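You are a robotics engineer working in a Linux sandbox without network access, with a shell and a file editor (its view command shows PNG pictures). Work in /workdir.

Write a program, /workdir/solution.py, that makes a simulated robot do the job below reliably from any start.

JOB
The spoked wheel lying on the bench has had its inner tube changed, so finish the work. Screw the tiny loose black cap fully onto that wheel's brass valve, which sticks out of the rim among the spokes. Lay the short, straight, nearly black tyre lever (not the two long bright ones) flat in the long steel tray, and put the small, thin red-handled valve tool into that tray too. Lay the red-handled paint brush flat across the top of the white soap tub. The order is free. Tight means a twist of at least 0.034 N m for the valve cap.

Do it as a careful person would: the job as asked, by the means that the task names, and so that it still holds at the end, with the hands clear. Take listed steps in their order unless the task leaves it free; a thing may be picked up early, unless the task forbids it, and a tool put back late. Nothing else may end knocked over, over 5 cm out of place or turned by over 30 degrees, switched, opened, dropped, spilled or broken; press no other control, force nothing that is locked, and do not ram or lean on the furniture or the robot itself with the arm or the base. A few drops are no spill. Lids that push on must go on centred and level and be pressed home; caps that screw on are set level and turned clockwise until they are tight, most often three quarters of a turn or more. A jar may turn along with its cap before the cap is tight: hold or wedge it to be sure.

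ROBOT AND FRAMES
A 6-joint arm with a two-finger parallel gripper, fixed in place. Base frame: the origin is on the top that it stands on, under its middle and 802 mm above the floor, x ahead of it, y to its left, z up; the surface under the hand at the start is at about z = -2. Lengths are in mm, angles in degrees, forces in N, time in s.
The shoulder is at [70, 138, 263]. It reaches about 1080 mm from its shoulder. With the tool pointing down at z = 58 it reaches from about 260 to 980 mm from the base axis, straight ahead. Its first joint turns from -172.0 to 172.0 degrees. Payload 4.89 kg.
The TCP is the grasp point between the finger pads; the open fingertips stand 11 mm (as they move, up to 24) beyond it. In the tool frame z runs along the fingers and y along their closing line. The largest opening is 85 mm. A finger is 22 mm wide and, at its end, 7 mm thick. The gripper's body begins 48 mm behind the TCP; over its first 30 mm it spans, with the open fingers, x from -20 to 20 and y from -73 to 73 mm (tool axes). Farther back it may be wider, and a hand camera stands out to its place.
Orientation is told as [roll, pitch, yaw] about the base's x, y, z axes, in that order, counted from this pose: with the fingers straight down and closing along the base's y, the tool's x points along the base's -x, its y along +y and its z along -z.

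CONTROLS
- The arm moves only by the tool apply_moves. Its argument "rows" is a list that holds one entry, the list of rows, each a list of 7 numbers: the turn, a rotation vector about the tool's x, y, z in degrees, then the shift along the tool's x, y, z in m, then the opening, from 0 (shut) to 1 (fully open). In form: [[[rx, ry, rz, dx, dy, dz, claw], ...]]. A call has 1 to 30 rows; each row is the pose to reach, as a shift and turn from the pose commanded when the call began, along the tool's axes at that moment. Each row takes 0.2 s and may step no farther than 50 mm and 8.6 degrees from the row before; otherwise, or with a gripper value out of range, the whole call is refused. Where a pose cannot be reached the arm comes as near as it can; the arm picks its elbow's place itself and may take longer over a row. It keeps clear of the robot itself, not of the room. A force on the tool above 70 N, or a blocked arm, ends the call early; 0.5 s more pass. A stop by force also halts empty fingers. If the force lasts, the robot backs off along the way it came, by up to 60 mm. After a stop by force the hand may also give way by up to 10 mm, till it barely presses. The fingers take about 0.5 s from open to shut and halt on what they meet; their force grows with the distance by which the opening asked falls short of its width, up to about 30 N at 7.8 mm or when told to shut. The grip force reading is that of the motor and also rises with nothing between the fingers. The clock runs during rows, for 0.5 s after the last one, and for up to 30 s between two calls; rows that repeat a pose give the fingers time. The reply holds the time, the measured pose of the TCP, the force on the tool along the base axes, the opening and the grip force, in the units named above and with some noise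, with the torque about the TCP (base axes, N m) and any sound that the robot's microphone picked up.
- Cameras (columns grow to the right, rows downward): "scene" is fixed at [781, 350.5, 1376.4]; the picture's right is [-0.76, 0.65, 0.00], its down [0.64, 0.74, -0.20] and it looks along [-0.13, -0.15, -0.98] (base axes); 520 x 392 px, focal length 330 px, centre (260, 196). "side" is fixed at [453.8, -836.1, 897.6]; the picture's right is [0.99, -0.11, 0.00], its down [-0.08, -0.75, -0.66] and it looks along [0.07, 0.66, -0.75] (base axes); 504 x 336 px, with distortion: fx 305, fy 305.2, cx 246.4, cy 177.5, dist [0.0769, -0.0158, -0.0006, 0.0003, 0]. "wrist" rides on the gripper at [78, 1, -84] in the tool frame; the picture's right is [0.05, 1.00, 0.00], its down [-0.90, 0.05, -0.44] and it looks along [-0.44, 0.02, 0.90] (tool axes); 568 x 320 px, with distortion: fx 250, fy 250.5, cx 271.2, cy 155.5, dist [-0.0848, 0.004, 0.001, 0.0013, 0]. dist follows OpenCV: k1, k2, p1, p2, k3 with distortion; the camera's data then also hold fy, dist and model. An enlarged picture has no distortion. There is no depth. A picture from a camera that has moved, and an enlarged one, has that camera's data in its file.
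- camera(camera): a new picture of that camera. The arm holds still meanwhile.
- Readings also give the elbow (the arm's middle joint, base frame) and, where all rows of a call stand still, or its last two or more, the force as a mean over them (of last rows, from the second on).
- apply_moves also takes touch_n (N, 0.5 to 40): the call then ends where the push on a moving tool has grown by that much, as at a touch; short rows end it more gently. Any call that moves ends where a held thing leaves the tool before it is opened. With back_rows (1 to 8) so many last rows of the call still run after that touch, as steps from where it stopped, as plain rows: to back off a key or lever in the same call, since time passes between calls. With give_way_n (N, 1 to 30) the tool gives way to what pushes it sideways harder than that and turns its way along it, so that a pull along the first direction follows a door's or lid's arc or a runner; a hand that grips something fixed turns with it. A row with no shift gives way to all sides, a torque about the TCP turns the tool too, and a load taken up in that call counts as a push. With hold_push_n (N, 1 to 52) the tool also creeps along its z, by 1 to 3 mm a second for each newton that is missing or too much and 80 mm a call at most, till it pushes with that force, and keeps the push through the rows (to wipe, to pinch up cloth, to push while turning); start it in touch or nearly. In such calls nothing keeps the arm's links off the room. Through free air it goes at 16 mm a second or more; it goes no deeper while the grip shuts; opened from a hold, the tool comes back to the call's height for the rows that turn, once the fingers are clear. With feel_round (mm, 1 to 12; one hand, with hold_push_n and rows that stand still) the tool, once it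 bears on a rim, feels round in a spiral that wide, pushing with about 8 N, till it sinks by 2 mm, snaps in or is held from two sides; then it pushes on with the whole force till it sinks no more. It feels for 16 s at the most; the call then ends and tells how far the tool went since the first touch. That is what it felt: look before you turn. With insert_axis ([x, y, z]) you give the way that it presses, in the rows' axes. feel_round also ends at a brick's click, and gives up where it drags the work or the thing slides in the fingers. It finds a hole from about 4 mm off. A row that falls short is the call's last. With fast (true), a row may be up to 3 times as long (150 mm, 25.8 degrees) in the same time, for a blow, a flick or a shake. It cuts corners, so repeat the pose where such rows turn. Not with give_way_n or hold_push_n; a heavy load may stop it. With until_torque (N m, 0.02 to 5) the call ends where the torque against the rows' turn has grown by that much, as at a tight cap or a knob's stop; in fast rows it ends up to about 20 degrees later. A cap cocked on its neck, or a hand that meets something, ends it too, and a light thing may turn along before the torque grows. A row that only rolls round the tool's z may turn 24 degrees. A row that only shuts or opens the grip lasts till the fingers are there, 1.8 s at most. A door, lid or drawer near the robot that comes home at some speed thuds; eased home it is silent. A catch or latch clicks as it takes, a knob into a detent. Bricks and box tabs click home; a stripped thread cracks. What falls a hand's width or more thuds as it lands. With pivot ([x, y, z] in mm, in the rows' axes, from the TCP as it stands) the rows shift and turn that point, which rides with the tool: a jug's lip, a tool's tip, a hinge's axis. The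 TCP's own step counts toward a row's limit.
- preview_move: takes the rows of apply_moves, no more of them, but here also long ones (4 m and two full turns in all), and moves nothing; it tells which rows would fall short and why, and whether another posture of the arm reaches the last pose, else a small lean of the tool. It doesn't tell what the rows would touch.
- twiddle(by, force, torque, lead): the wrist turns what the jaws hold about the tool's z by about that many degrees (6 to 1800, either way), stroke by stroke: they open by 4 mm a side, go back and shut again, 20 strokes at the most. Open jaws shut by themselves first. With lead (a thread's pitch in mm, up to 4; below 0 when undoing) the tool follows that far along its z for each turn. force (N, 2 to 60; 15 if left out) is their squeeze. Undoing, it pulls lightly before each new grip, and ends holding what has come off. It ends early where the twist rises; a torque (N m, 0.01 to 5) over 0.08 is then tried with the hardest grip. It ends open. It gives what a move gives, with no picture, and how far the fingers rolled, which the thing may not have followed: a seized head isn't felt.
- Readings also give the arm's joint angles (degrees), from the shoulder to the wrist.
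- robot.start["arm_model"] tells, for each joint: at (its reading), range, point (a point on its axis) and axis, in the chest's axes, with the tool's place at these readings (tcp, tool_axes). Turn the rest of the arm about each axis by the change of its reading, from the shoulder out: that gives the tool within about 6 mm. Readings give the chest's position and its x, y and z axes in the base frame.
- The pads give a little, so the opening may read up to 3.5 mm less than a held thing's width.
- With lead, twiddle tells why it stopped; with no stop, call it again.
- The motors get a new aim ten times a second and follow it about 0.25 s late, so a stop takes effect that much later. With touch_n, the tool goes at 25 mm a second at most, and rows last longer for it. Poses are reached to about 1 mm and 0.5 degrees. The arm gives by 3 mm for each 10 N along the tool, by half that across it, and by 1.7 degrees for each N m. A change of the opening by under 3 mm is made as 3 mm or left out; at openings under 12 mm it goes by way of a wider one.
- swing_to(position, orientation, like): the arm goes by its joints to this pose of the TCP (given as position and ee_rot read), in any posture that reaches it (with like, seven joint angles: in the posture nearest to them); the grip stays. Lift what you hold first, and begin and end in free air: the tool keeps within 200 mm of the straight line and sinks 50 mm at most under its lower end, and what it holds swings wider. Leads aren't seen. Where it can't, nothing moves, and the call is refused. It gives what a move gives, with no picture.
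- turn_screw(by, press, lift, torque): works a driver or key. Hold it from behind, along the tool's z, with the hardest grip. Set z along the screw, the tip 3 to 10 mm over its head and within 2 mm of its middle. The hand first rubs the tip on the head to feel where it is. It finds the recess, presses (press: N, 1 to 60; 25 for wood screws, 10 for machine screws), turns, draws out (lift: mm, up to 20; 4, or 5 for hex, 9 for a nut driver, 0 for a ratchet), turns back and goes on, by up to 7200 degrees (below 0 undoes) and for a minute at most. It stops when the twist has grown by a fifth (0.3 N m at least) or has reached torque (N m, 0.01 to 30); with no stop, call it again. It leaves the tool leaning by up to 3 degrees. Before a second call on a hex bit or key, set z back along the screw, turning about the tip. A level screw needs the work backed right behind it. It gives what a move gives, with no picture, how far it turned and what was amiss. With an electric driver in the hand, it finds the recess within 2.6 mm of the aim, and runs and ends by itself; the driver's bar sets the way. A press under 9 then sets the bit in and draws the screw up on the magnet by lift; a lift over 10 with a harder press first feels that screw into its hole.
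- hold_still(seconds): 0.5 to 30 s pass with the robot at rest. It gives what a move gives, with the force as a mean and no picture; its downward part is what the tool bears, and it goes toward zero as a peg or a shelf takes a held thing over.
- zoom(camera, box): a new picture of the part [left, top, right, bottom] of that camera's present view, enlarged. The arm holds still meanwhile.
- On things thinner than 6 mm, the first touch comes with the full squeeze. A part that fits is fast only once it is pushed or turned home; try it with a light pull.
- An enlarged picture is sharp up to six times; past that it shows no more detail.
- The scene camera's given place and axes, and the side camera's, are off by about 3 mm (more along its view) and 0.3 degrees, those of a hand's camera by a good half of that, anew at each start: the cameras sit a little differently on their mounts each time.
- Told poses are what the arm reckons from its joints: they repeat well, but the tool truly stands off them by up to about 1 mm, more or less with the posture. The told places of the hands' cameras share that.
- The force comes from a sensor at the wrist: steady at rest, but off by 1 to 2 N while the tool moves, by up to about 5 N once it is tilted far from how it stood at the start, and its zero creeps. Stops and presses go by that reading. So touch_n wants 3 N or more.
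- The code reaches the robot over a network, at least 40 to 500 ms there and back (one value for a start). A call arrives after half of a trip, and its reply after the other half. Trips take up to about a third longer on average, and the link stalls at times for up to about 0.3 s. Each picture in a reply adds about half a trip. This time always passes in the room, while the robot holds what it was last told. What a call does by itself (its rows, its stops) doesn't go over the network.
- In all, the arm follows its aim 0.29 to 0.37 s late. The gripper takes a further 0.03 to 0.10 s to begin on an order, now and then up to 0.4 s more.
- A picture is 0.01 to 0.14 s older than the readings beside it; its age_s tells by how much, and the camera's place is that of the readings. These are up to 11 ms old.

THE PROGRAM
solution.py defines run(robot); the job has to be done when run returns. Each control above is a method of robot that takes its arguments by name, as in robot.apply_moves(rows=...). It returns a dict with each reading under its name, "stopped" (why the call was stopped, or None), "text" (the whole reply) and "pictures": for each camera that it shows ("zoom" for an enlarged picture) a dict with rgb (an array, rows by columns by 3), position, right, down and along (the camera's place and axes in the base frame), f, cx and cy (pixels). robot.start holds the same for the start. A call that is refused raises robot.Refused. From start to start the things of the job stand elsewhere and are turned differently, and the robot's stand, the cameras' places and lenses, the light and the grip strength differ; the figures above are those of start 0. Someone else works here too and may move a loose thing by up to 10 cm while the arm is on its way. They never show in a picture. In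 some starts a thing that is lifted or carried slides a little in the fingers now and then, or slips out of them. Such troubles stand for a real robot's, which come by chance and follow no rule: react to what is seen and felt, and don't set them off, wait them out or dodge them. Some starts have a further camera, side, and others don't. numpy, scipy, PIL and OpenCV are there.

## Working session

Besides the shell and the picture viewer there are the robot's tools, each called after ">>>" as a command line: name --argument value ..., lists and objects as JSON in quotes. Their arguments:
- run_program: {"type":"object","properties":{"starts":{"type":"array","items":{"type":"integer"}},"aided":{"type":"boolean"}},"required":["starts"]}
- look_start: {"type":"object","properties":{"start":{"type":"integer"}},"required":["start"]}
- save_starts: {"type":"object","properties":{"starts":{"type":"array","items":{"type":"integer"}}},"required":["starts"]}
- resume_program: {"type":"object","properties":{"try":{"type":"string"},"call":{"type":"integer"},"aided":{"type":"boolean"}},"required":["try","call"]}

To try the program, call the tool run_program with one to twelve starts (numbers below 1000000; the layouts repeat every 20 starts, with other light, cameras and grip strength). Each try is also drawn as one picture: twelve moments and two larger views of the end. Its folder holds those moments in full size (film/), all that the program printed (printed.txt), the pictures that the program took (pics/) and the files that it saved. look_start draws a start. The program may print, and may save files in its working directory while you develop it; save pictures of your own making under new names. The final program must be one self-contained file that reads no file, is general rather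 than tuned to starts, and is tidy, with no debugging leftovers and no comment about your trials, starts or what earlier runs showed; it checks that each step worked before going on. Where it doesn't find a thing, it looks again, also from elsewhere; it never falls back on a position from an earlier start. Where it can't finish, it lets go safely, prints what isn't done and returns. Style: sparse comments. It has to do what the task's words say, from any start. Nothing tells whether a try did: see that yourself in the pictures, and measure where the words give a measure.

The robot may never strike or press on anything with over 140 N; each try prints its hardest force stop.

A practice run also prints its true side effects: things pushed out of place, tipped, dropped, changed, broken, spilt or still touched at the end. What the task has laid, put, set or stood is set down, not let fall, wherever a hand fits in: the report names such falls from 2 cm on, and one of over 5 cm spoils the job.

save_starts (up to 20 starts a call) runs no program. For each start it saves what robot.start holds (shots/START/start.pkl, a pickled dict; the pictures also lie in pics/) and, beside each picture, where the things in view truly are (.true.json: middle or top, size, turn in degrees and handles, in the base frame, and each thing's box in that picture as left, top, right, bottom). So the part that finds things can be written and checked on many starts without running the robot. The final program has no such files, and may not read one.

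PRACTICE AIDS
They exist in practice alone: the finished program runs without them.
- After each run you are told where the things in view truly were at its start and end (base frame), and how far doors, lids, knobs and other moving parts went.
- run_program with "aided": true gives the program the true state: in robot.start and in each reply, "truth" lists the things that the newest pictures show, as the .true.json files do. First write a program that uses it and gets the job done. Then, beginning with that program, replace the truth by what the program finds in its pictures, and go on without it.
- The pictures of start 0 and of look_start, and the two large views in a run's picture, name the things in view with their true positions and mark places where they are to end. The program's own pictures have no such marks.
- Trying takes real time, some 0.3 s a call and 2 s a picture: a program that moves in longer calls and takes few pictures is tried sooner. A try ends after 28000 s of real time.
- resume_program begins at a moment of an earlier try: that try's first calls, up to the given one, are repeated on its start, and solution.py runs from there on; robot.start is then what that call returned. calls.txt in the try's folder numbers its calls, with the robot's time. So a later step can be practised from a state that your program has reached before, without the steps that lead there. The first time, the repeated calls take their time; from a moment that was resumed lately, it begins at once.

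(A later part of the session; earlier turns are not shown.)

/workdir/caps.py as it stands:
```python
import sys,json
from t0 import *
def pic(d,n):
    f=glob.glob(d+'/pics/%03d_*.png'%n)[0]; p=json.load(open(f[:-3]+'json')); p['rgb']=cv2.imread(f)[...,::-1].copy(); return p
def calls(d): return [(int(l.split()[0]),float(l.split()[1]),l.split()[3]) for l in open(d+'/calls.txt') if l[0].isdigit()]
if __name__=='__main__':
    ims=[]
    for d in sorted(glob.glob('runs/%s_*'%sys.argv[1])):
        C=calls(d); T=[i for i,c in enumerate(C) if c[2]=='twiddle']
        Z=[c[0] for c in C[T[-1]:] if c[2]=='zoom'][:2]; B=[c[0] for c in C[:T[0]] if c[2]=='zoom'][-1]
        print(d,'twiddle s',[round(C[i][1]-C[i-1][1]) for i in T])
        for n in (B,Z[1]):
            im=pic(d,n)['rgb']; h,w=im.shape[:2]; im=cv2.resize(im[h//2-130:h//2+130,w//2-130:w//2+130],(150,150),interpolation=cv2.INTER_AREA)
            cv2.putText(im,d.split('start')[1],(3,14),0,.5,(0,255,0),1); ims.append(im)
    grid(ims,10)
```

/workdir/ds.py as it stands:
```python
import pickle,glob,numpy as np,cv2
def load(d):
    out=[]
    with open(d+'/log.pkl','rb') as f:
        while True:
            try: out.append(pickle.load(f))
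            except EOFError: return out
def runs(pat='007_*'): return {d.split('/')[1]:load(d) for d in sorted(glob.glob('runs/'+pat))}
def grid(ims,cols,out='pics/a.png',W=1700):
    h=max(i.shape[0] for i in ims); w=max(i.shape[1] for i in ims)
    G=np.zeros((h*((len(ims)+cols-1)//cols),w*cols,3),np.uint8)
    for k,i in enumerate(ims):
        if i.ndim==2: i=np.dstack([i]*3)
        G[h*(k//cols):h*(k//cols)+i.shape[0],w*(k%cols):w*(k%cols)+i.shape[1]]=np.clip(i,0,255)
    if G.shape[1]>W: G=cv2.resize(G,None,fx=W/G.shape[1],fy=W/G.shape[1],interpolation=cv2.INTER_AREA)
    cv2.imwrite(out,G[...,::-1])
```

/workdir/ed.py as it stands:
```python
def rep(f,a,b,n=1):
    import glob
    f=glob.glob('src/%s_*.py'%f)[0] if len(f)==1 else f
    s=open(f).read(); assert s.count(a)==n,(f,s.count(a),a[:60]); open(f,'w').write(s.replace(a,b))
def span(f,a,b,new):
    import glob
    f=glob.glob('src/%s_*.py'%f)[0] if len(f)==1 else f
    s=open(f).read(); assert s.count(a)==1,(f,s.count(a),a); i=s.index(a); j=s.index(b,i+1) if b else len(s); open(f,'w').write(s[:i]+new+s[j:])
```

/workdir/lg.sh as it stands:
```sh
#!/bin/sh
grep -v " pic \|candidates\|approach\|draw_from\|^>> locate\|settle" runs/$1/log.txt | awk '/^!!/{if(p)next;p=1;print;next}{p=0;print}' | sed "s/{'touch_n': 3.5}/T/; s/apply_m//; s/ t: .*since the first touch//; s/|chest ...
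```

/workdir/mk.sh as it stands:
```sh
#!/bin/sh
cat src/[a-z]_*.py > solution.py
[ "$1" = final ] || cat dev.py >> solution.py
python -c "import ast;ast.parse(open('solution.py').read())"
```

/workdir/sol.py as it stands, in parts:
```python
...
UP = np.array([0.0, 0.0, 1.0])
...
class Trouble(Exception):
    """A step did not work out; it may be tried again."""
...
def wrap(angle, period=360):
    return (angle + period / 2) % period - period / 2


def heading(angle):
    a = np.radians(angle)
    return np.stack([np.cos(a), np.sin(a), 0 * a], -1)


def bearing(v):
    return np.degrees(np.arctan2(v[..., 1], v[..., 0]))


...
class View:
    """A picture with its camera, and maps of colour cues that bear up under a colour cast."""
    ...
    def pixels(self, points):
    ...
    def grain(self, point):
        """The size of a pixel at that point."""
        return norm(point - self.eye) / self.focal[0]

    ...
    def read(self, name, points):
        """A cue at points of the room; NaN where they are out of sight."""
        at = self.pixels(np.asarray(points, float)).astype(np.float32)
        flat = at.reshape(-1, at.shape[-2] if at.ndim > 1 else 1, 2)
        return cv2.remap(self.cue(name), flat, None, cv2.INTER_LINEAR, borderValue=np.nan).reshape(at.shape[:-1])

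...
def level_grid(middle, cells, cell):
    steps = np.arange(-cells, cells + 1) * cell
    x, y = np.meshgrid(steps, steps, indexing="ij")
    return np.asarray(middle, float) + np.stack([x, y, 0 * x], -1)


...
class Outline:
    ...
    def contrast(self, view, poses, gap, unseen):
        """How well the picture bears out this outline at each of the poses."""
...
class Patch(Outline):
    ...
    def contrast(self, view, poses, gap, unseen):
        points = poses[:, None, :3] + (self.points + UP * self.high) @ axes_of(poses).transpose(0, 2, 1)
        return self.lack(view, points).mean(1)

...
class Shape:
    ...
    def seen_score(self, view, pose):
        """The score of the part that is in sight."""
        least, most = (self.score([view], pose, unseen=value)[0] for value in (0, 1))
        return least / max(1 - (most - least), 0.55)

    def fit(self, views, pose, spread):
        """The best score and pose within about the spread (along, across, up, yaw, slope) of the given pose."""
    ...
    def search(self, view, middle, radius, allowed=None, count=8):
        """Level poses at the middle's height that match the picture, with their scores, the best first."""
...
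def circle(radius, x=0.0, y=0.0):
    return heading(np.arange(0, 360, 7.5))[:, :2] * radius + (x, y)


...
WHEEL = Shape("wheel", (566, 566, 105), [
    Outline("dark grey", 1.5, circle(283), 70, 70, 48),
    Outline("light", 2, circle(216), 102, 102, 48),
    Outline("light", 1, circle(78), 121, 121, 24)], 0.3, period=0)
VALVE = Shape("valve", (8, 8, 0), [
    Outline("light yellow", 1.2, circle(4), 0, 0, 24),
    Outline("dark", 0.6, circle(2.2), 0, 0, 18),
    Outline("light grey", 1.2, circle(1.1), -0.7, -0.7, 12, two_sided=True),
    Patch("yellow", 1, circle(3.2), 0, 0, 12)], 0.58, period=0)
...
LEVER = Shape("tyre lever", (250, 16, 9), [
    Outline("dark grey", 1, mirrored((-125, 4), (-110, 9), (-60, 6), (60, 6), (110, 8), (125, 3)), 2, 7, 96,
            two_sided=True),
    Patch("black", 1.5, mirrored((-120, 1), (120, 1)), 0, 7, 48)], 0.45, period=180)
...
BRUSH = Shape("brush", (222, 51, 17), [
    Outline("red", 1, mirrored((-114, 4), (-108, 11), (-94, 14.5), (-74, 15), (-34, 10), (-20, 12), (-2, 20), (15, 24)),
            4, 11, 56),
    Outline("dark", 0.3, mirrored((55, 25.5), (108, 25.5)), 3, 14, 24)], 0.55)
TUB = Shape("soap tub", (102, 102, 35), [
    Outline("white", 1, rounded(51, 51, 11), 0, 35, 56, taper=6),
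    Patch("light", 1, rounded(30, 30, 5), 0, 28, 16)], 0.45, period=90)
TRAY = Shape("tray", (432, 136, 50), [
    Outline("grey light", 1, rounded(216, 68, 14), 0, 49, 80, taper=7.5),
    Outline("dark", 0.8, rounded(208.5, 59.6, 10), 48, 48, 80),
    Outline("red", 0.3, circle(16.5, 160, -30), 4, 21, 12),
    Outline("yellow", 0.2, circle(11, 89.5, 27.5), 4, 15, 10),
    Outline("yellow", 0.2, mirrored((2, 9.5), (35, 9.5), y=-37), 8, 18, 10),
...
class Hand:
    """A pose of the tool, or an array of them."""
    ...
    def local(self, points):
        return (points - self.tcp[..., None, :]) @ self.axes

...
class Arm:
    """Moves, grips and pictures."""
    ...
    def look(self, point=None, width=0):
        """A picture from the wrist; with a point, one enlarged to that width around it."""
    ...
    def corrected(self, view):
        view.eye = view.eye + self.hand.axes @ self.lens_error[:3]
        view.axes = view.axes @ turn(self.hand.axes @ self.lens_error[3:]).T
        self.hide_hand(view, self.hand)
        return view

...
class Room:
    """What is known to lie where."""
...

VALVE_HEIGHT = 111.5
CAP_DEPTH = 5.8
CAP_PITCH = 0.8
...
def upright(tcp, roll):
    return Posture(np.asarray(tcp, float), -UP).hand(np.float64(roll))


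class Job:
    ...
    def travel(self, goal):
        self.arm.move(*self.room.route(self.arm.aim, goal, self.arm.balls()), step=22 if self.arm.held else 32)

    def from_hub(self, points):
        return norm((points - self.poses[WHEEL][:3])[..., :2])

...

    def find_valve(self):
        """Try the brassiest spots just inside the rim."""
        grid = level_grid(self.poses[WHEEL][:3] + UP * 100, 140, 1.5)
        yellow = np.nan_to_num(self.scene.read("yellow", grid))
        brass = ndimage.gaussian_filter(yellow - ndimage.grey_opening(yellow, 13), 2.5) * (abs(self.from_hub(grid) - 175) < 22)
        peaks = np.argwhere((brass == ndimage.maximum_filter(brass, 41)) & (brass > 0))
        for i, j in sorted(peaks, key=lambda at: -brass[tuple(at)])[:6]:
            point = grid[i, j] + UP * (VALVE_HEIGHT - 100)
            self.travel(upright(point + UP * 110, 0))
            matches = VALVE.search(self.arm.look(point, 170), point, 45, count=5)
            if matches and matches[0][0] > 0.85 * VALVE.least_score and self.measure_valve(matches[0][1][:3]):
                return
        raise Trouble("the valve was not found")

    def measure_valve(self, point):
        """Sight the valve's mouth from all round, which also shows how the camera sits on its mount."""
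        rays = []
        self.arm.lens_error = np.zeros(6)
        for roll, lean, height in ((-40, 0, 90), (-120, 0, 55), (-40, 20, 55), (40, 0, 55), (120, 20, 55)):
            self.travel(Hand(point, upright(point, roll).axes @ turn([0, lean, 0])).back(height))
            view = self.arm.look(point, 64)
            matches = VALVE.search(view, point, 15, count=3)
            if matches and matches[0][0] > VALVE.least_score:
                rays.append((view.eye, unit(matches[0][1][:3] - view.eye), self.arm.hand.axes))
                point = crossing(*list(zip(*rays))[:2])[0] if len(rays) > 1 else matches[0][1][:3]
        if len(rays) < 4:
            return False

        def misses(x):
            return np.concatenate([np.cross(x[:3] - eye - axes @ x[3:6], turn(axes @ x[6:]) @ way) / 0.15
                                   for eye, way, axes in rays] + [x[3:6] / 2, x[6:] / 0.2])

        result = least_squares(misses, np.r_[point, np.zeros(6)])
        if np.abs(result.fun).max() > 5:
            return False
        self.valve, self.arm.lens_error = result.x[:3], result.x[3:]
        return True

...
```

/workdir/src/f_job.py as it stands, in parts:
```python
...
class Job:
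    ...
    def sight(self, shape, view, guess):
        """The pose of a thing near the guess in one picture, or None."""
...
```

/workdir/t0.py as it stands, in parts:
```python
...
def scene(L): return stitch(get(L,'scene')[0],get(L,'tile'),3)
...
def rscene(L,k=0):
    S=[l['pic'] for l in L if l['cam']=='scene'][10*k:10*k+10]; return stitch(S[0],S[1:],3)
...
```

```bash
cd /workdir && ls runs/019_start100/pics | grep png | tr '\n' ' ' | sed 's/.png//g; s/_zoom/z/g; s/_wrist/w/g'; echo; grep -E "zoom|camera" runs/019_start100/calls.txt | awk '{printf "%s%s ",$1,substr($4,1,1)}'
```

```text
000_scene 000_side 000w 002_scene 003z 004z 005z 006z 007z 008z 009z 010z 011z 014z 016z 019z 021z 024z 026z 038w 040w 043w 046w 049w 051w 054w 059w 069w 081w 084w 086w 088w 091w 097w 101z 108z 123z 125z 128w 130w 132w 135w 139w 149w 160w 162w 164w 167w 169w 171w 173w 177w 188w 191w 194w 196w 200w 210w 221w 223w 
2c 3z 4z 5z 6z 7z 8z 9z 10z 11z 13z 15z 17z 19z 21z 23z 31c 33c 35c 37c 39c 41c 43c 47c 54c 64c 66c 68c 70c 72c 77c 80z 86z 98z 100z 102c 104c 106c 108c 112c 121c 131c 133c 135c 137c 139c 141c 143c 147c 157c 159c 162c 164c 168c 177c 187c 189c 
```

```bash
cd /workdir && python - <<'E'
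from ed import *
rep('caps.py',"    f=glob.glob(d+'/pics/%03d_*.png'%n)[0];","    k=[c[0] for c in calls(d) if c[2] in ('zoom','camera')].index(n)\n    f=[x for x in sorted(glob.glob(d+'/pics/*.png')) if '/000_' not in x][k];")
E
python caps.py 019
```

```text
runs/019_start100 twiddle s [55, 12]
runs/019_start101 twiddle s [55, 12]
runs/019_start103 twiddle s [55, 12]
runs/019_start104 twiddle s [55, 11]
runs/019_start107 twiddle s [54, 11]
runs/019_start108 twiddle s [54, 11]
runs/019_start109 twiddle s [56, 12]
runs/019_start113 twiddle s [56, 12]
runs/019_start115 twiddle s [54, 11]
runs/019_start117 twiddle s [55, 12]
```

View /workdir/pics/a.png

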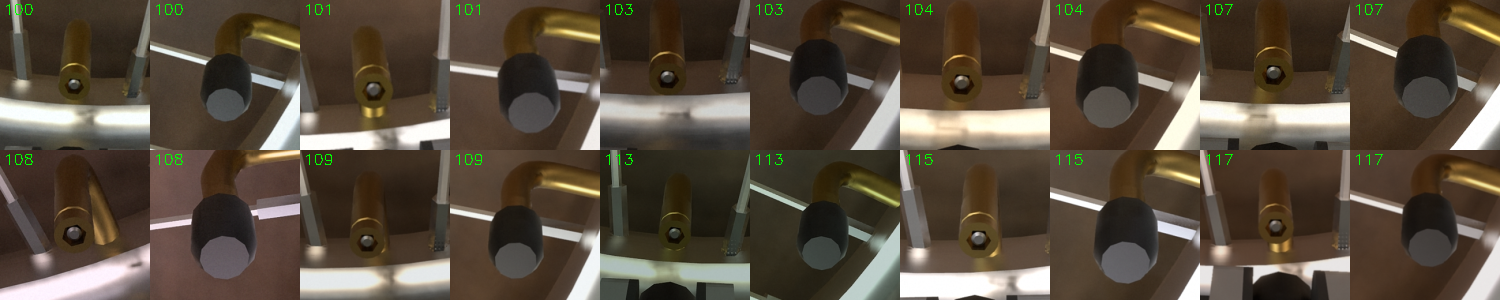

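```bash
cd /workdir && ./mk.sh
```

```text
(no output)
```

>>> run_program --starts '[108,109,115]' --aided true

```text
start 108: the program ran to its end; ended at 438 s after 187 calls; force stops 0; side effects: none; picture: runs/020_start108/film.png
truly, at the start (base frame, mm): worn tyre lever middle [452.0, 130.0, 105.0], turned 92.0 degrees; steel tray top [623.0, 518.0, -6.0], turned 87.0 degrees; rear wheel middle [457.0, -71.0, 65.0], turned 92.0 degrees; red valve tool middle [637.0, 193.0, -4.0], turned 92.0 degrees; long steel tray middle [623.0, 518.0, 15.0], turned 87.0 degrees; soap brush middle [321.0, 410.0, -1.0], turned -71.0 degrees; tyre soap tub middle [148.0, 359.0, 8.0], turned 106.0 degrees; fifteenth length of the rear tyre bead middle [581.0, 126.0, 88.0], turned to -0.0 degrees (shut 0.0, open 85.0); sixteenth length of the rear tyre bead middle [496.0, 158.0, 88.0], turned to -0.0 degrees (shut 0.0, open 85.0); sprocket nut middle [484.0, -43.0, 117.0], turned 92.0 degrees; fourteenth length of the rear tyre bead middle [647.0, 63.0, 88.0], turned to -0.0 degrees (shut 0.0, open 85.0); sprocket nut middle [429.0, -44.0, 117.0], turned 92.0 degrees; first length of the rear tyre bead middle [406.0, 155.0, 88.0], turned to -0.0 degrees (shut 0.0, open 85.0); rear sprocket middle [457.0, -71.0, 110.0], turned 92.0 degrees; sprocket nut middle [485.0, -98.0, 117.0], turned 92.0 degrees; sprocket nut middle [430.0, -100.0, 117.0], turned 92.0 degrees
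truly, at the end (base frame, mm): worn tyre lever middle [603.0, 580.0, 10.0], turned -93.0 degrees; steel tray top [623.0, 518.0, -6.0], turned 87.0 degrees; rear wheel middle [457.0, -71.0, 65.0], turned 92.0 degrees; red valve tool middle [621.0, 452.0, 6.0], turned 87.0 degrees; long steel tray middle [623.0, 518.0, 15.0], turned 87.0 degrees; soap brush middle [150.0, 366.0, 37.0], turned -75.0 degrees; tyre soap tub middle [148.0, 359.0, 8.0], turned 106.0 degrees; impact socket middle [-38.0, 420.0, 193.0], turned to -0.0 degrees (shut 0.0, open 360.0); cordless impact wrench middle [19.0, 337.0, 134.0], turned 124.0 degrees; battery pack middle [21.0, 517.0, 63.0], turned 92.0 degrees; air chuck middle [35.0, 716.0, 147.0], turned 92.0 degrees; battery charger middle [46.0, 518.0, 13.0], turned 92.0 degrees; battery charger plug middle [-99.0, 584.0, 100.0], turned 92.0 degrees; battery pack middle [24.0, 328.0, 17.0], turned 124.0 degrees; new inner tube middle [346.0, 546.0, 10.0]; battery charger cord middle [-70.0, 573.0, 15.0]
truly, parts that move: fifteenth length of the rear tyre bead turns from 0 (shut) to 85 (open) degrees: -0 at the start, -0 to -0 on the way, -0 at the end; sixteenth length of the rear tyre bead turns from 0 (shut) to 85 (open) degrees: -0 at the start, -0 to -0 on the way, -0 at the end; fourteenth length of the rear tyre bead turns from 0 (shut) to 85 (open) degrees: -0 at the start, -0 to -0 on the way, -0 at the end; first length of the rear tyre bead turns from 0 (shut) to 85 (open) degrees: -0 at the start, -0 to -0 on the way, -0 at the end; seventh length of the rear tyre bead turns from 0 (shut) to 85 (open) degrees: -0 at the start, -0 to -0 on the way, -0 at the end; eighth length of the rear tyre bead turns from 0 (shut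) to 85 (open) degrees: -0 at the start, -0 to -0 on the way, -0 at the end; sixth length of the rear tyre bead turns from 0 (shut) to 85 (open) degrees: -0 at the start, -0 to -0 on the way, -0 at the end; ninth length of the rear tyre bead turns from 0 (shut) to 85 (open) degrees: -0 at the start, -0 to -0 on the way, -0 at the end
All done.

start 109: the program ran to its end; ended at 495 s after 200 calls; force stops 0; side effects: none; picture: runs/020_start109/film.png
truly, at the start (base frame, mm): worn tyre lever middle [458.0, 280.0, 110.0], turned 85.0 degrees; steel tray top [722.0, 795.0, -1.0], turned 96.0 degrees; rear wheel middle [441.0, 80.0, 70.0], turned 85.0 degrees; red valve tool middle [720.0, 311.0, 1.0], turned -117.0 degrees; long steel tray middle [722.0, 795.0, 20.0], turned 96.0 degrees; soap brush middle [340.0, 662.0, 4.0], turned -85.0 degrees; tyre soap tub middle [64.0, 329.0, 13.0], turned 8.0 degrees; cordless impact wrench middle [45.0, 551.0, 139.0], turned 145.0 degrees; impact socket middle [-37.0, 609.0, 198.0], turned to -0.0 degrees (shut 0.0, open 360.0); battery pack middle [53.0, 545.0, 22.0], turned 145.0 degrees; third length of the rear tyre bead middle [260.0, 225.0, 93.0], turned to -0.0 degrees (shut 0.0, open 85.0); second length of the rear tyre bead middle [329.0, 284.0, 93.0], turned to -0.0 degrees (shut 0.0, open 85.0); battery pack middle [74.0, 713.0, 68.0], turned 85.0 degrees
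truly, at the end (base frame, mm): worn tyre lever middle [703.0, 735.0, 10.0], turned 95.0 degrees; steel tray top [722.0, 795.0, -1.0], turned 96.0 degrees; rear wheel middle [441.0, 80.0, 70.0], turned 85.0 degrees; red valve tool middle [732.0, 698.0, 11.0], turned -93.0 degrees; long steel tray middle [722.0, 795.0, 20.0], turned 96.0 degrees; soap brush middle [64.0, 335.0, 38.0], turned -82.0 degrees; tyre soap tub middle [64.0, 329.0, 13.0], turned 8.0 degrees; impact wrench direction switch middle [53.0, 551.0, 163.0], slid to 0.0 (shut 0.0, open 8.0); cordless impact wrench middle [45.0, 551.0, 139.0], turned 145.0 degrees; impact socket middle [-37.0, 609.0, 198.0], turned to -0.0 degrees (shut 0.0, open 360.0); battery pack middle [53.0, 545.0, 22.0], turned 145.0 degrees; battery pack middle [74.0, 713.0, 68.0], turned 85.0 degrees; battery charger plug middle [-38.0, 793.0, 105.0], turned 85.0 degrees; third length of the rear tyre bead middle [260.0, 225.0, 93.0], turned to -0.0 degrees (shut 0.0, open 85.0); battery charger middle [99.0, 711.0, 18.0], turned 85.0 degrees
truly, parts that move: impact socket turns from 0 (shut) to 360 (open) degrees: -0 at the start, -0 to -0 on the way, -0 at the end; third length of the rear tyre bead turns from 0 (shut) to 85 (open) degrees: -0 at the start, -0 to -0 on the way, -0 at the end; second length of the rear tyre bead turns from 0 (shut) to 85 (open) degrees: -0 at the start, -0 to -0 on the way, -0 at the end; ninth length of the rear tyre bead turns from 0 (shut) to 85 (open) degrees: -0 at the start, -0 to -0 on the way, -0 at the end; eighth length of the rear tyre bead turns from 0 (shut) to 85 (open) degrees: -0 at the start, -0 to -0 on the way, -0 at the end; tenth length of the rear tyre bead turns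 from 0 (shut) to 85 (open) degrees: -0 at the start, -0 to -0 on the way, -0 at the end; seventh length of the rear tyre bead turns from 0 (shut) to 85 (open) degrees: -0 at the start, -0 to -0 on the way, -0 at the end; eleventh length of the rear tyre bead turns from 0 (shut) to 85 (open) degrees: -0 at the start, -0 to -0 on the way, -0 at the end
Trouble: the valve was not found.
All done.

start 115: the program ran to its end; ended at 495 s after 232 calls; force stops 0; side effects: none; picture: runs/020_start115/film.png
truly, at the start (base frame, mm): worn tyre lever middle [607.0, -53.0, 106.0], turned 43.0 degrees; steel tray top [1000.0, 49.0, -5.0], turned -137.0 degrees; rear wheel middle [460.0, -188.0, 66.0], turned 43.0 degrees; red valve tool middle [705.0, -73.0, -3.0], turned 61.0 degrees; long steel tray middle [1000.0, 49.0, 16.0], turned -137.0 degrees; soap brush middle [752.0, 194.0, 0.0], turned 64.0 degrees; tyre soap tub middle [242.0, 341.0, 9.0], turned 171.0 degrees; cordless impact wrench middle [374.0, 375.0, 135.0], turned 79.0 degrees; impact socket middle [392.0, 473.0, 194.0], turned to -0.0 degrees (shut 0.0, open 360.0); third length of the rear tyre bead middle [424.0, 42.0, 90.0], turned to -0.0 degrees (shut 0.0, open 85.0); second length of the rear tyre bead middle [515.0, 38.0, 90.0], turned to -0.0 degrees (shut 0.0, open 85.0); battery pack middle [372.0, 365.0, 18.0], turned 79.0 degrees; fourth length of the rear tyre bead middle [339.0, 11.0, 90.0], turned to -0.0 degrees (shut 0.0, open 85.0); first length of the rear tyre bead middle [597.0, 0.0, 90.0], turned to -0.0 degrees (shut 0.0, open 85.0); battery pack middle [618.0, 527.0, 64.0], turned 43.0 degrees
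truly, at the end (base frame, mm): worn tyre lever middle [973.0, -10.0, 10.0], turned 44.0 degrees; steel tray top [1000.0, 49.0, -5.0], turned -137.0 degrees; rear wheel middle [460.0, -188.0, 66.0], turned 43.0 degrees; red valve tool middle [922.0, -13.0, 1.0], turned 42.0 degrees; long steel tray middle [1000.0, 49.0, 16.0], turned -137.0 degrees; soap brush middle [241.0, 332.0, 33.0], turned 83.0 degrees; tyre soap tub middle [241.0, 341.0, 9.0], turned 171.0 degrees; impact socket middle [392.0, 473.0, 194.0], turned to -0.0 degrees (shut 0.0, open 360.0); impact wrench direction switch middle [376.0, 368.0, 159.0], slid to 0.0 (shut 0.0, open 8.0); cordless impact wrench middle [374.0, 375.0, 135.0], turned 79.0 degrees; battery pack middle [372.0, 365.0, 18.0], turned 79.0 degrees
truly, parts that move: impact socket turns from 0 (shut) to 360 (open) degrees: -0 at the start, -0 to -0 on the way, -0 at the end; third length of the rear tyre bead turns from 0 (shut) to 85 (open) degrees: -0 at the start, -0 to -0 on the way, -0 at the end; second length of the rear tyre bead turns from 0 (shut) to 85 (open) degrees: -0 at the start, -0 to -0 on the way, -0 at the end; fourth length of the rear tyre bead turns from 0 (shut) to 85 (open) degrees: -0 at the start, -0 to -0 on the way, -0 at the end; first length of the rear tyre bead turns from 0 (shut) to 85 (open) degrees: -0 at the start, -0 to -0 on the way, -0 at the end; ninth length of the rear tyre bead turns from 0 (shut) to 85 (open) degrees: -0 at the start, -0 to -0 on the way, -0 at the end; eighth length of the rear tyre bead turns from 0 (shut) to 85 (open) degrees: -0 at the start, -0 to -0 on the way, -0 at the end; tenth length of the rear tyre bead turns from 0 (shut) to 85 (open) degrees: -0 at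 the start, -0 to -0 on the way, -0 at the end
All done.
```

```bash
cd /workdir && awk '/touch_bench/{exit} {print}' runs/020_start109/log.txt | grep -v "pic \|candidates (\(imp\|tray\|soap\|brush\|tyre\|valve\)" | sed 's/apply_m//; s/ F .*//; s/  */ /g' | cut -c1-140; python - <<'E'
from t0 import *
L=load('runs/020_start109')
ims=[]
for k in (0,1):
    v=rscene(L,k); w=[l for l in L if 'wheel' in l['poses']][0]['poses']['wheel']
    g=level_grid(w[:3]+UP*100,200,1.1); im=cv2.remap(v.rgb,v.pixels(g).astype(np.float32),None,cv2.INTER_LINEAR).astype(np.uint8)
    val=L[-1]['valve']; c=((val-g[0,0])[:2]/1.1).astype(int); cv2.circle(im,(int(c[1]),int(c[0])),22,(0,255,0),1); ims.append(im)
Z=[l for l in L if l['cam']=='wrist' and 'find_valve' in l['stack']][:12]
z=[cv2.resize(np.asarray(l['pic']['rgb'],np.uint8),(236,133)) for l in Z]
while len(z)<12: z.append(z[0]*0)
B=np.vstack([np.hstack(z[4*i:4*i+4]) for i in range(3)])
grid([np.hstack([ims[0][:399],ims[1][:399],B])],1,W=1750)
E
```

```text
>> get_bearings ()
>> survey (-55)
 candidates (wheel, .) -> ((0.74, [439.7 77.8 -5. 0. 0. ]), (0.30, [-323.3 -278.3 -5. 0. 0. ]))
 #1 30 [466.3, -228.6, 335.8] [0.3, 0.0, -53.5]
 #2 4 [401.4, -323.1, 383.2] [0.3, 0.1, -59.8]
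 candidates (wheel, .) -> ((0.46, [442.1 76.5 -5. 0. 0. ]), (0.18, [115. -43.4 -5. 0. 0. ]))
 #13 15 [291.6, -4.8, 216.5] [-0.1, -0.3, -36.4]
 #15 13 [527.5, 243.1, 215.5] [-0.2, 0.1, 12.8]
 #17 9 [333.0, 202.5, 216.2] [0.0, 0.1, 13.5]
 #19 6 [395.6, 232.0, 216.7] [-0.1, 0.0, 15.1]
 #21 11 [329.7, -43.5, 216.4] [0.1, 0.2, -38.8]
 #23 12 [612.3, 24.2, 216.2] [-0.2, 0.2, -11.4]
!! find_valve the valve was not found
!! get_bearings the valve was not found
>> recover ()
>> get_bearings ()
>> survey (-55)
 candidates (wheel, .) -> ((0.46, [442.1 76.5 -5. 0. 0. ]), (0.18, [115. -43.4 -5. 0. 0. ]))
 #25 17 [400.1, -324.7, 382.1] [0.2, -0.1, -60.3]
 candidates (wheel, .) -> ((0.46, [442.1 76.4 -5. 0. 0. ]), (0.17, [113.8 -43.7 -5. 0. 0. ]))
 #36 15 [290.2, -4.8, 215.8] [-0.2, 0.1, -36.6]
 #38 11 [393.8, 235.6, 217.1] [0.2, -0.2, 16.1]
 #40 6 [332.3, 202.5, 215.8] [-0.2, -0.1, 13.5]
 #42 9 [527.7, 242.8, 216.3] [0.0, 0.2, 12.6]
 #44 13 [333.0, -37.8, 216.0] [0.2, -0.1, -37.0]
 #46 12 [611.2, 82.8, 216.4] [-0.2, 0.1, -5.3]
 #48 8 [616.0, 78.1, 196.5] [-0.1, -0.1, 34.1]
 #50 12 [617.5, 81.4, 161.4] [0.0, 0.0, 114.5]
 #52 12 [630.2, 90.6, 166.8] [-0.1, 19.8, 34.2]
 #54 12 [615.0, 79.4, 169.9] [0.0, 0.3, -45.8]
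 #56 12 [603.3, 64.3, 165.0] [-0.1, 20.1, -125.7]
 measure_valve ([616.4 78. 106.5]) -> True
 find_valve () -> None
 bare_spot ([633.2 404.9 -5. ]) -> [633.2 404.9 -3.7]
 #58 3 [603.5, 64.3, 164.9] [-0.1, 20.1, -125.6]
 #59 21 [633.1, 404.7, 109.9] [-0.3, 0.0, 24.3]
 #60 16 {'touch_n': 3.5} [632.5, 405.7, 31.7] [0.2, 0.0, 24.3]
 #61 24 {'touch_n': 3.5} [632.7, 405.3, 20.2] [0.3, 0.0, 24.3]
 #62 7 [632.7, 405.1, 110.4] [-0.2, 0.0, 24.3]
 #63 3 [632.7, 405.1, 110.4] [-0.2, 0.0, 24.3]
```

View /workdir/pics/a.png

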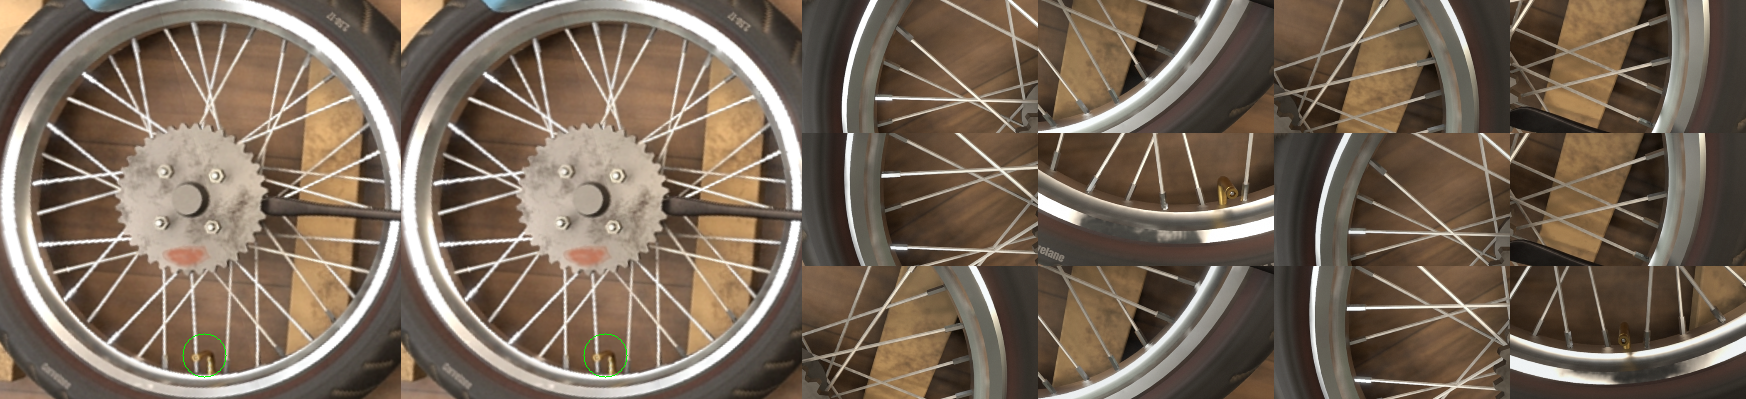

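```bash
cd /workdir && python - <<'E'
from ed import *
span('f','    def find_valve(self):','    def measure_valve','''    def find_valve(self):
        """Look all round the inside of the rim, at the brassiest spots first."""
        hub = self.poses[WHEEL][:3]
        grid = level_grid(hub + UP * 100, 140, 1.5)
        yellow = np.nan_to_num(self.scene.read("yellow", grid))
        brass = ndimage.gaussian_filter(yellow - ndimage.grey_opening(yellow, 13), 2.5)
        ring = abs(self.from_hub(grid) - VALVE_RADIUS) < 22
        angles = bearing(grid[ring] - hub)[np.argsort(-brass[ring])]
        while len(angles):
            point = hub + VALVE_RADIUS * heading(angles[0]) + UP * VALVE_HEIGHT
            with suppress(OutOfReach):
                self.travel(upright(point + UP * 110, 0))
                matches = VALVE.search(self.arm.look(point, 170), point, 45, count=5)
                if matches and matches[0][0] > 0.85 * VALVE.least_score and self.measure_valve(matches[0][1][:3]):
                    return
            angles = angles[np.abs(wrap(angles - angles[0])) > 11]
        raise Trouble("the valve was not found")

''')
rep('f',"VALVE_HEIGHT = 111.5\n","VALVE_RADIUS, VALVE_HEIGHT = 175.0, 111.5\n")
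E
cat > v14.py <<'E'
from caps import *
d='runs/'+sys.argv[1]; C=calls(d)
ns=[c[0] for c in C if c[2]=='camera' and int(sys.argv[2])<=c[0]<=int(sys.argv[3])][::int(sys.argv[4])]
ims=[]
for n in ns:
    im=pic(d,n)['rgb']; im=cv2.resize(im,(400,225),interpolation=cv2.INTER_AREA); cv2.putText(im,str(n),(3,14),0,.5,(0,255,0),1); ims.append(im)
grid(ims,4)
E
for s in 108 115; do awk '{printf "%s%s ", ($4=="apply_moves"?"":$1), ($4=="apply_moves"?".":substr($4,1,1))}' runs/019_start$s/calls.txt | sed 's/ \././g'; echo; done; python v14.py 019_start108 30 62 1
```

```text
. 2c 3z 4z 5z 6z 7z 8z 9z 10z 11z. 13z. 15z. 17z. 19z. 21z. 23z....... 31c. 33c. 35c. 37c. 39c. 41c. 43c. 45c. 47c. 49c. 51c. 53c... 57c... 61c. 63c. 65c. 67c. 69c.. 72c 73z 74z 75z 76z 77z 78z 79z 80z 81z. 83c. 85c... 89c...... 96c......... 106c. 108c. 110c. 112c. 114c... 118c.. 121z..... 127z...... 134t 135t... 139z. 141z. 143c. 145c. 147c. 149c... 153c........ 162c......... 172c. 174c. 176c. 178c. 180c. 182c. 184c... 188c........ 197c......... 207c. 209c. 
.. 3c 4z 5z 6z 7z 8z 9z 10z 11z 12z. 14z. 16z. 18z. 20z. 22z. 24z....... 32c. 34c. 36c. 38c. 40c. 42c... 46c...... 53c......... 63c. 65c. 67c. 69c. 71c... 75c.. 78z..... 84z...... 91t 92t... 96z. 98z. 100c. 102c.. 105c 106z 107z 108z 109z 110z 111z 112z 113z 114z. 116c 117z 118z 119z 120z 121z 122z 123z 124z 125z. 127c 128z 129z 130z 131z. 133c. 135c. 137c 138z 139z 140z 141z. 143c. 145c... 149c............... 165c. 167c... 171c........ 180c......... 190c. 192c. 194c. 196c. 198c. 200c. 202c... 206c......... 216c..... 222c. 224c. 226c........ 235c......... 245c. 247c. 249c...... 256c................... 276c. 278c. 280c. 282c... 286c......... 296c......... 306c. 308c. 
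```

View /workdir/pics/a.png

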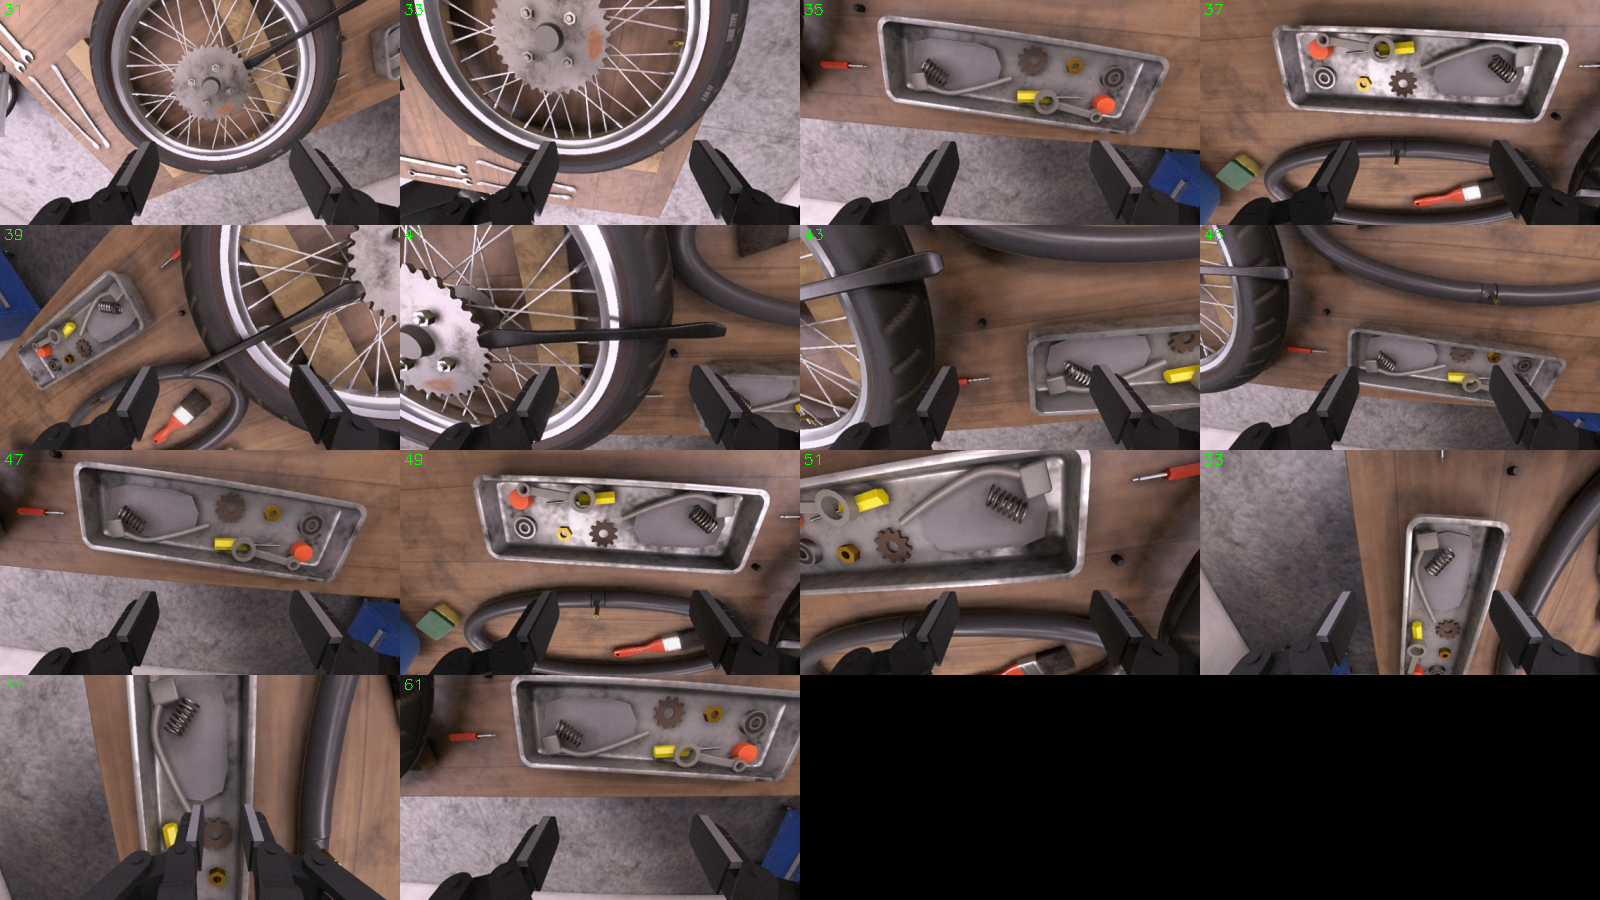

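```bash
cd /workdir && grep -c VALVE_RADIUS src/f_job.py && cat >> caps.py <<'E'
def armview(d,n,opening=85):
    s=int(d.split('start')[1]); p0=json.load(open(d+'/pics/000_wrist.json')); p=pic(d,n)
    a=Arm.__new__(Arm); L=load(glob.glob('runs/020_start%d'%s)[0]); l=[x for x in L if x['cam']=='wrist' and 'examine' in x['stack']][0]
    h=Hand(*l['hand']); v=View(l['pic']); eye,ax=h.local(v.eye)[0],v.axes@h.axes
    w=View(p); axes=w.axes.T@ax; a.hand=Hand(w.eye-axes@eye,axes); a.opening=opening; a.held=None; a.lens_error=l['err']
    return a.corrected(w),a.hand
E
cat > v15.py <<'E'
from caps import *
d='runs/019_start108'; L=load('runs/020_start108'); l=[x for x in L if 'still_there' in x['stack']][0]
j=Job.__new__(Job); j.room=Room(); j.poses=j.room.poses; j.room.bench=l['bench']
for s in (WHEEL,TRAY,TUB,BRUSH): j.poses[s]=l['poses'][s.name]
true=l['poses']['tyre lever']; g=[x for x in L if 'examine' in x['stack']][3]['poses']['tyre lever']; print('true',true,'guess',g)
for n in (39,41,43,45,51,53):
    v,h=armview(d,n); p=j.sight(LEVER,v,g)
    print(n,'true %.2f'%LEVER.fit([v],true,[3,2,0,1,0])[0],['%.2f'%o.contrast(v,true[None],2*v.grain(true[:3]),.36)[0] for o in LEVER.outlines],'sight',p,'%.2f'%(LEVER.seen_score(v,p) if p is not None else 0))
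    if p is not None: g=p
E
python v15.py; grep -h -m6 "tyre lever" runs/020_start108/log.txt | cut -c1-160; grep -h "fit tyre lever2" runs/020_start108/log.txt
```

```text
3
true [451.3 128.   99.   92.   -3. ] guess [451.2 117.2  97.1  92.    0. ]
39 true 0.59 ['0.54', '0.00'] sight [423.9 154.1  -8.9  88.    0. ] 0.61
41 true 0.81 ['0.76', '0.00'] sight [507.6 124.3  -8.9  93.6   0. ] 0.78
43 true 0.21 ['0.36', '-0.13'] sight None 0.00
45 true 0.57 ['0.47', '-0.03'] sight [394.8 204.1  -8.9  55.4   0. ] 0.51
51 true 0.00 ['0.36', '0.00'] sight [474.5 340.8  26.1  81.9   0. ] 0.55
53 true 0.00 ['0.36', '0.00'] sight [584.4 425.8  61.1  87.    0. ] 0.67
  candidates (tyre lever, .) -> ((0.69, [450.  132.5 101.   92.    0. ]), (0.60, [682.4 452.1  -5.   87.4   0. ]), (0.35, [746.3   0.7  -5.  118.3   0. ]))
>> put_away (tyre lever, tray)
>> take (tyre lever)
>> locate (tyre lever)
  sight (tyre lever, .) -> [433.9 143.4  26.1  88.2   0. ]
  sight (tyre lever, .) -> [487.6 177.3  26.1  94.4   0. ]
  fit tyre lever2 -> (-0.49, [487.4 177.3  26.2  92.5  -2.8])
  fit tyre lever2 -> (0.00, [331.2  45.5 -11.   86.2  13.2])
  fit tyre lever2 -> (0.08, [367.7 153.7  -7.1  19.4   1.7])
  fit tyre lever2 -> (0.61, [451.3 127.9  99.   92.   -3. ])
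  fit tyre lever2 -> (0.61, [451.3 128.   99.   92.   -3. ])
  fit tyre lever2 -> (0.76, [603.2 574.    3.1 266.2  -4.3])
  fit tyre lever2 -> (0.76, [603.2 574.    3.1 266.2  -4.3])
```

```bash
cd /workdir && python v14.py 019_start115 196 258 1; awk '$1>=206 && $1<=276 {printf "%s:%.1f ", $1, $2-p} {p=$2}' runs/019_start115/calls.txt; echo; ./lg.sh 020_start115 | awk '/>> take \(brush/{p=1} p' | cut -c1-130 | sed -n '6,34p'
```

```text
206:0.2 207:3.2 208:3.5 209:1.3 210:0.9 211:1.6 212:1.5 213:1.9 214:6.8 215:2.5 216:0.1 217:3.0 218:3.8 219:1.1 220:1.8 221:2.7 222:0.2 223:5.5 224:0.1 225:2.8 226:0.1 227:7.0 228:3.3 229:2.8 230:1.6 231:1.2 232:1.5 233:6.8 234:1.4 235:0.1 236:2.5 237:2.2 238:1.5 239:1.5 240:1.5 241:1.3 242:1.3 243:6.8 244:1.3 245:0.2 246:3.9 247:0.1 248:6.6 249:0.1 250:4.8 251:2.4 252:1.4 253:1.3 254:1.4 255:7.0 256:0.1 257:3.3 258:2.7 259:1.8 260:1.3 261:1.5 262:1.4 263:1.3 264:1.3 265:1.2 266:1.5 267:2.6 268:6.8 269:1.3 270:4.0 271:1.5 272:1.8 273:1.7 274:1.5 275:4.8 276:0.1 
 fit brush2 -> (0.93, [751.9 193.6 -9.1 64.1 0.2])
 fit brush2 -> (0.93, [751.9 193.6 -9.1 64.1 0.3])
 fit brush2 -> (0.91, [752. 193.6 -8.3 64.2 0. ])
 examine (brush, [744. 190.3 -8.3 64.1 0. ]) -> True
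 plan_grip (brush, ()) -> (H[29.3 0. 23.2] z[-13 0 -99], 50)
 #207 10 [770.7, 232.6, 123.4] [0.3, 7.6, 64.2] F [0.0, 0.0, -0.3] o 85.2 
 #208 3 [770.7, 232.7, 123.4] [-0.1, 7.8, 64.1] F [-0.7, 0.2, 0.1] o 62.1 
 #209 4 [767.3, 226.5, 69.3] [-0.1, 7.8, 64.2] F [0.0, -0.7, 0.7] o 62.1 
 still_there (brush) -> True
 #211 12 T [765.4, 221.0, 24.6] [-0.1, 7.8, 64.1] F [0.0, 0.0, 0.3] o 62.1 
 #212 16 T [764.8, 219.2, 10.9] [0.0, 7.3, 64.1] F [-0.3, 0.0, 0.5] o 62.1 STOP row 15: touch 
 #213 4 T [764.5, 219.3, 10.9] [0.0, 7.3, 64.1] F [-0.5, 0.2, 1.1] o 62.1 STOP row 4: touch 
 #214 1 [764.7, 219.3, 13.8] [0.0, 7.3, 64.1] F [0.1, 0.2, -0.3] o 62.1 
 #215 3 [764.8, 219.2, 14.0] [0.0, 7.3, 64.1] F [-0.1, 0.1, 0.0] o 50.7 
 grasp (brush) -> True
 #216 4 [765.8, 221.3, 29.0] [0.0, 7.2, 64.1] F [0.1, -0.3, -0.3] o 50.7 
 #217 6 [768.7, 229.1, 93.0] [0.2, 7.6, 64.1] F [0.3, -0.3, -0.6] o 50.7 
>> lay (brush, soap tub)
 #218 30 [257.9, 426.1, 241.8] [0.1, 7.4, 78.8] F [0.6, 0.3, -0.2] o 50.7 
 #219 8 [144.8, 386.0, 128.9] [0.0, 7.7, 81.5] F [0.1, -0.5, -0.5] o 50.7 
 fit soap tub1 -> (0.93, [239.2 341. -8.3 81.2 0. ])
 sight (soap tub, .) -> [239.2 341. -8.3 81.2 0. ]
 look_again (soap tub, H[244.9 362.1 129. ] z[ -2 -13 -99]) -> None
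 #221 10 [244.7, 362.2, 128.9] [0.0, 7.7, 81.5] F [0.0, 0.2, -0.5] o 50.7 
 #222 14 T [245.4, 362.1, 60.4] [0.0, 7.7, 81.5] F [-0.5, -0.2, -0.7] o 50.7 
 #223 22 T [245.4, 362.0, 59.2] [0.0, 7.9, 81.5] F [-0.3, -0.5, 1.3] o 50.7 STOP row 4: touch 
 lower (H[244.9 362.1 49. ] z[ -2 -13 -99]) -> 10.20
 #224 3 [245.4, 362.0, 59.1] [0.0, 7.9, 81.5] F [-0.5, -0.1, 0.6] o 59.7 
 #225 6 [245.7, 362.2, 79.6] [0.0, 7.9, 81.5] F [0.1, -0.2, -0.1] o 59.7 
```

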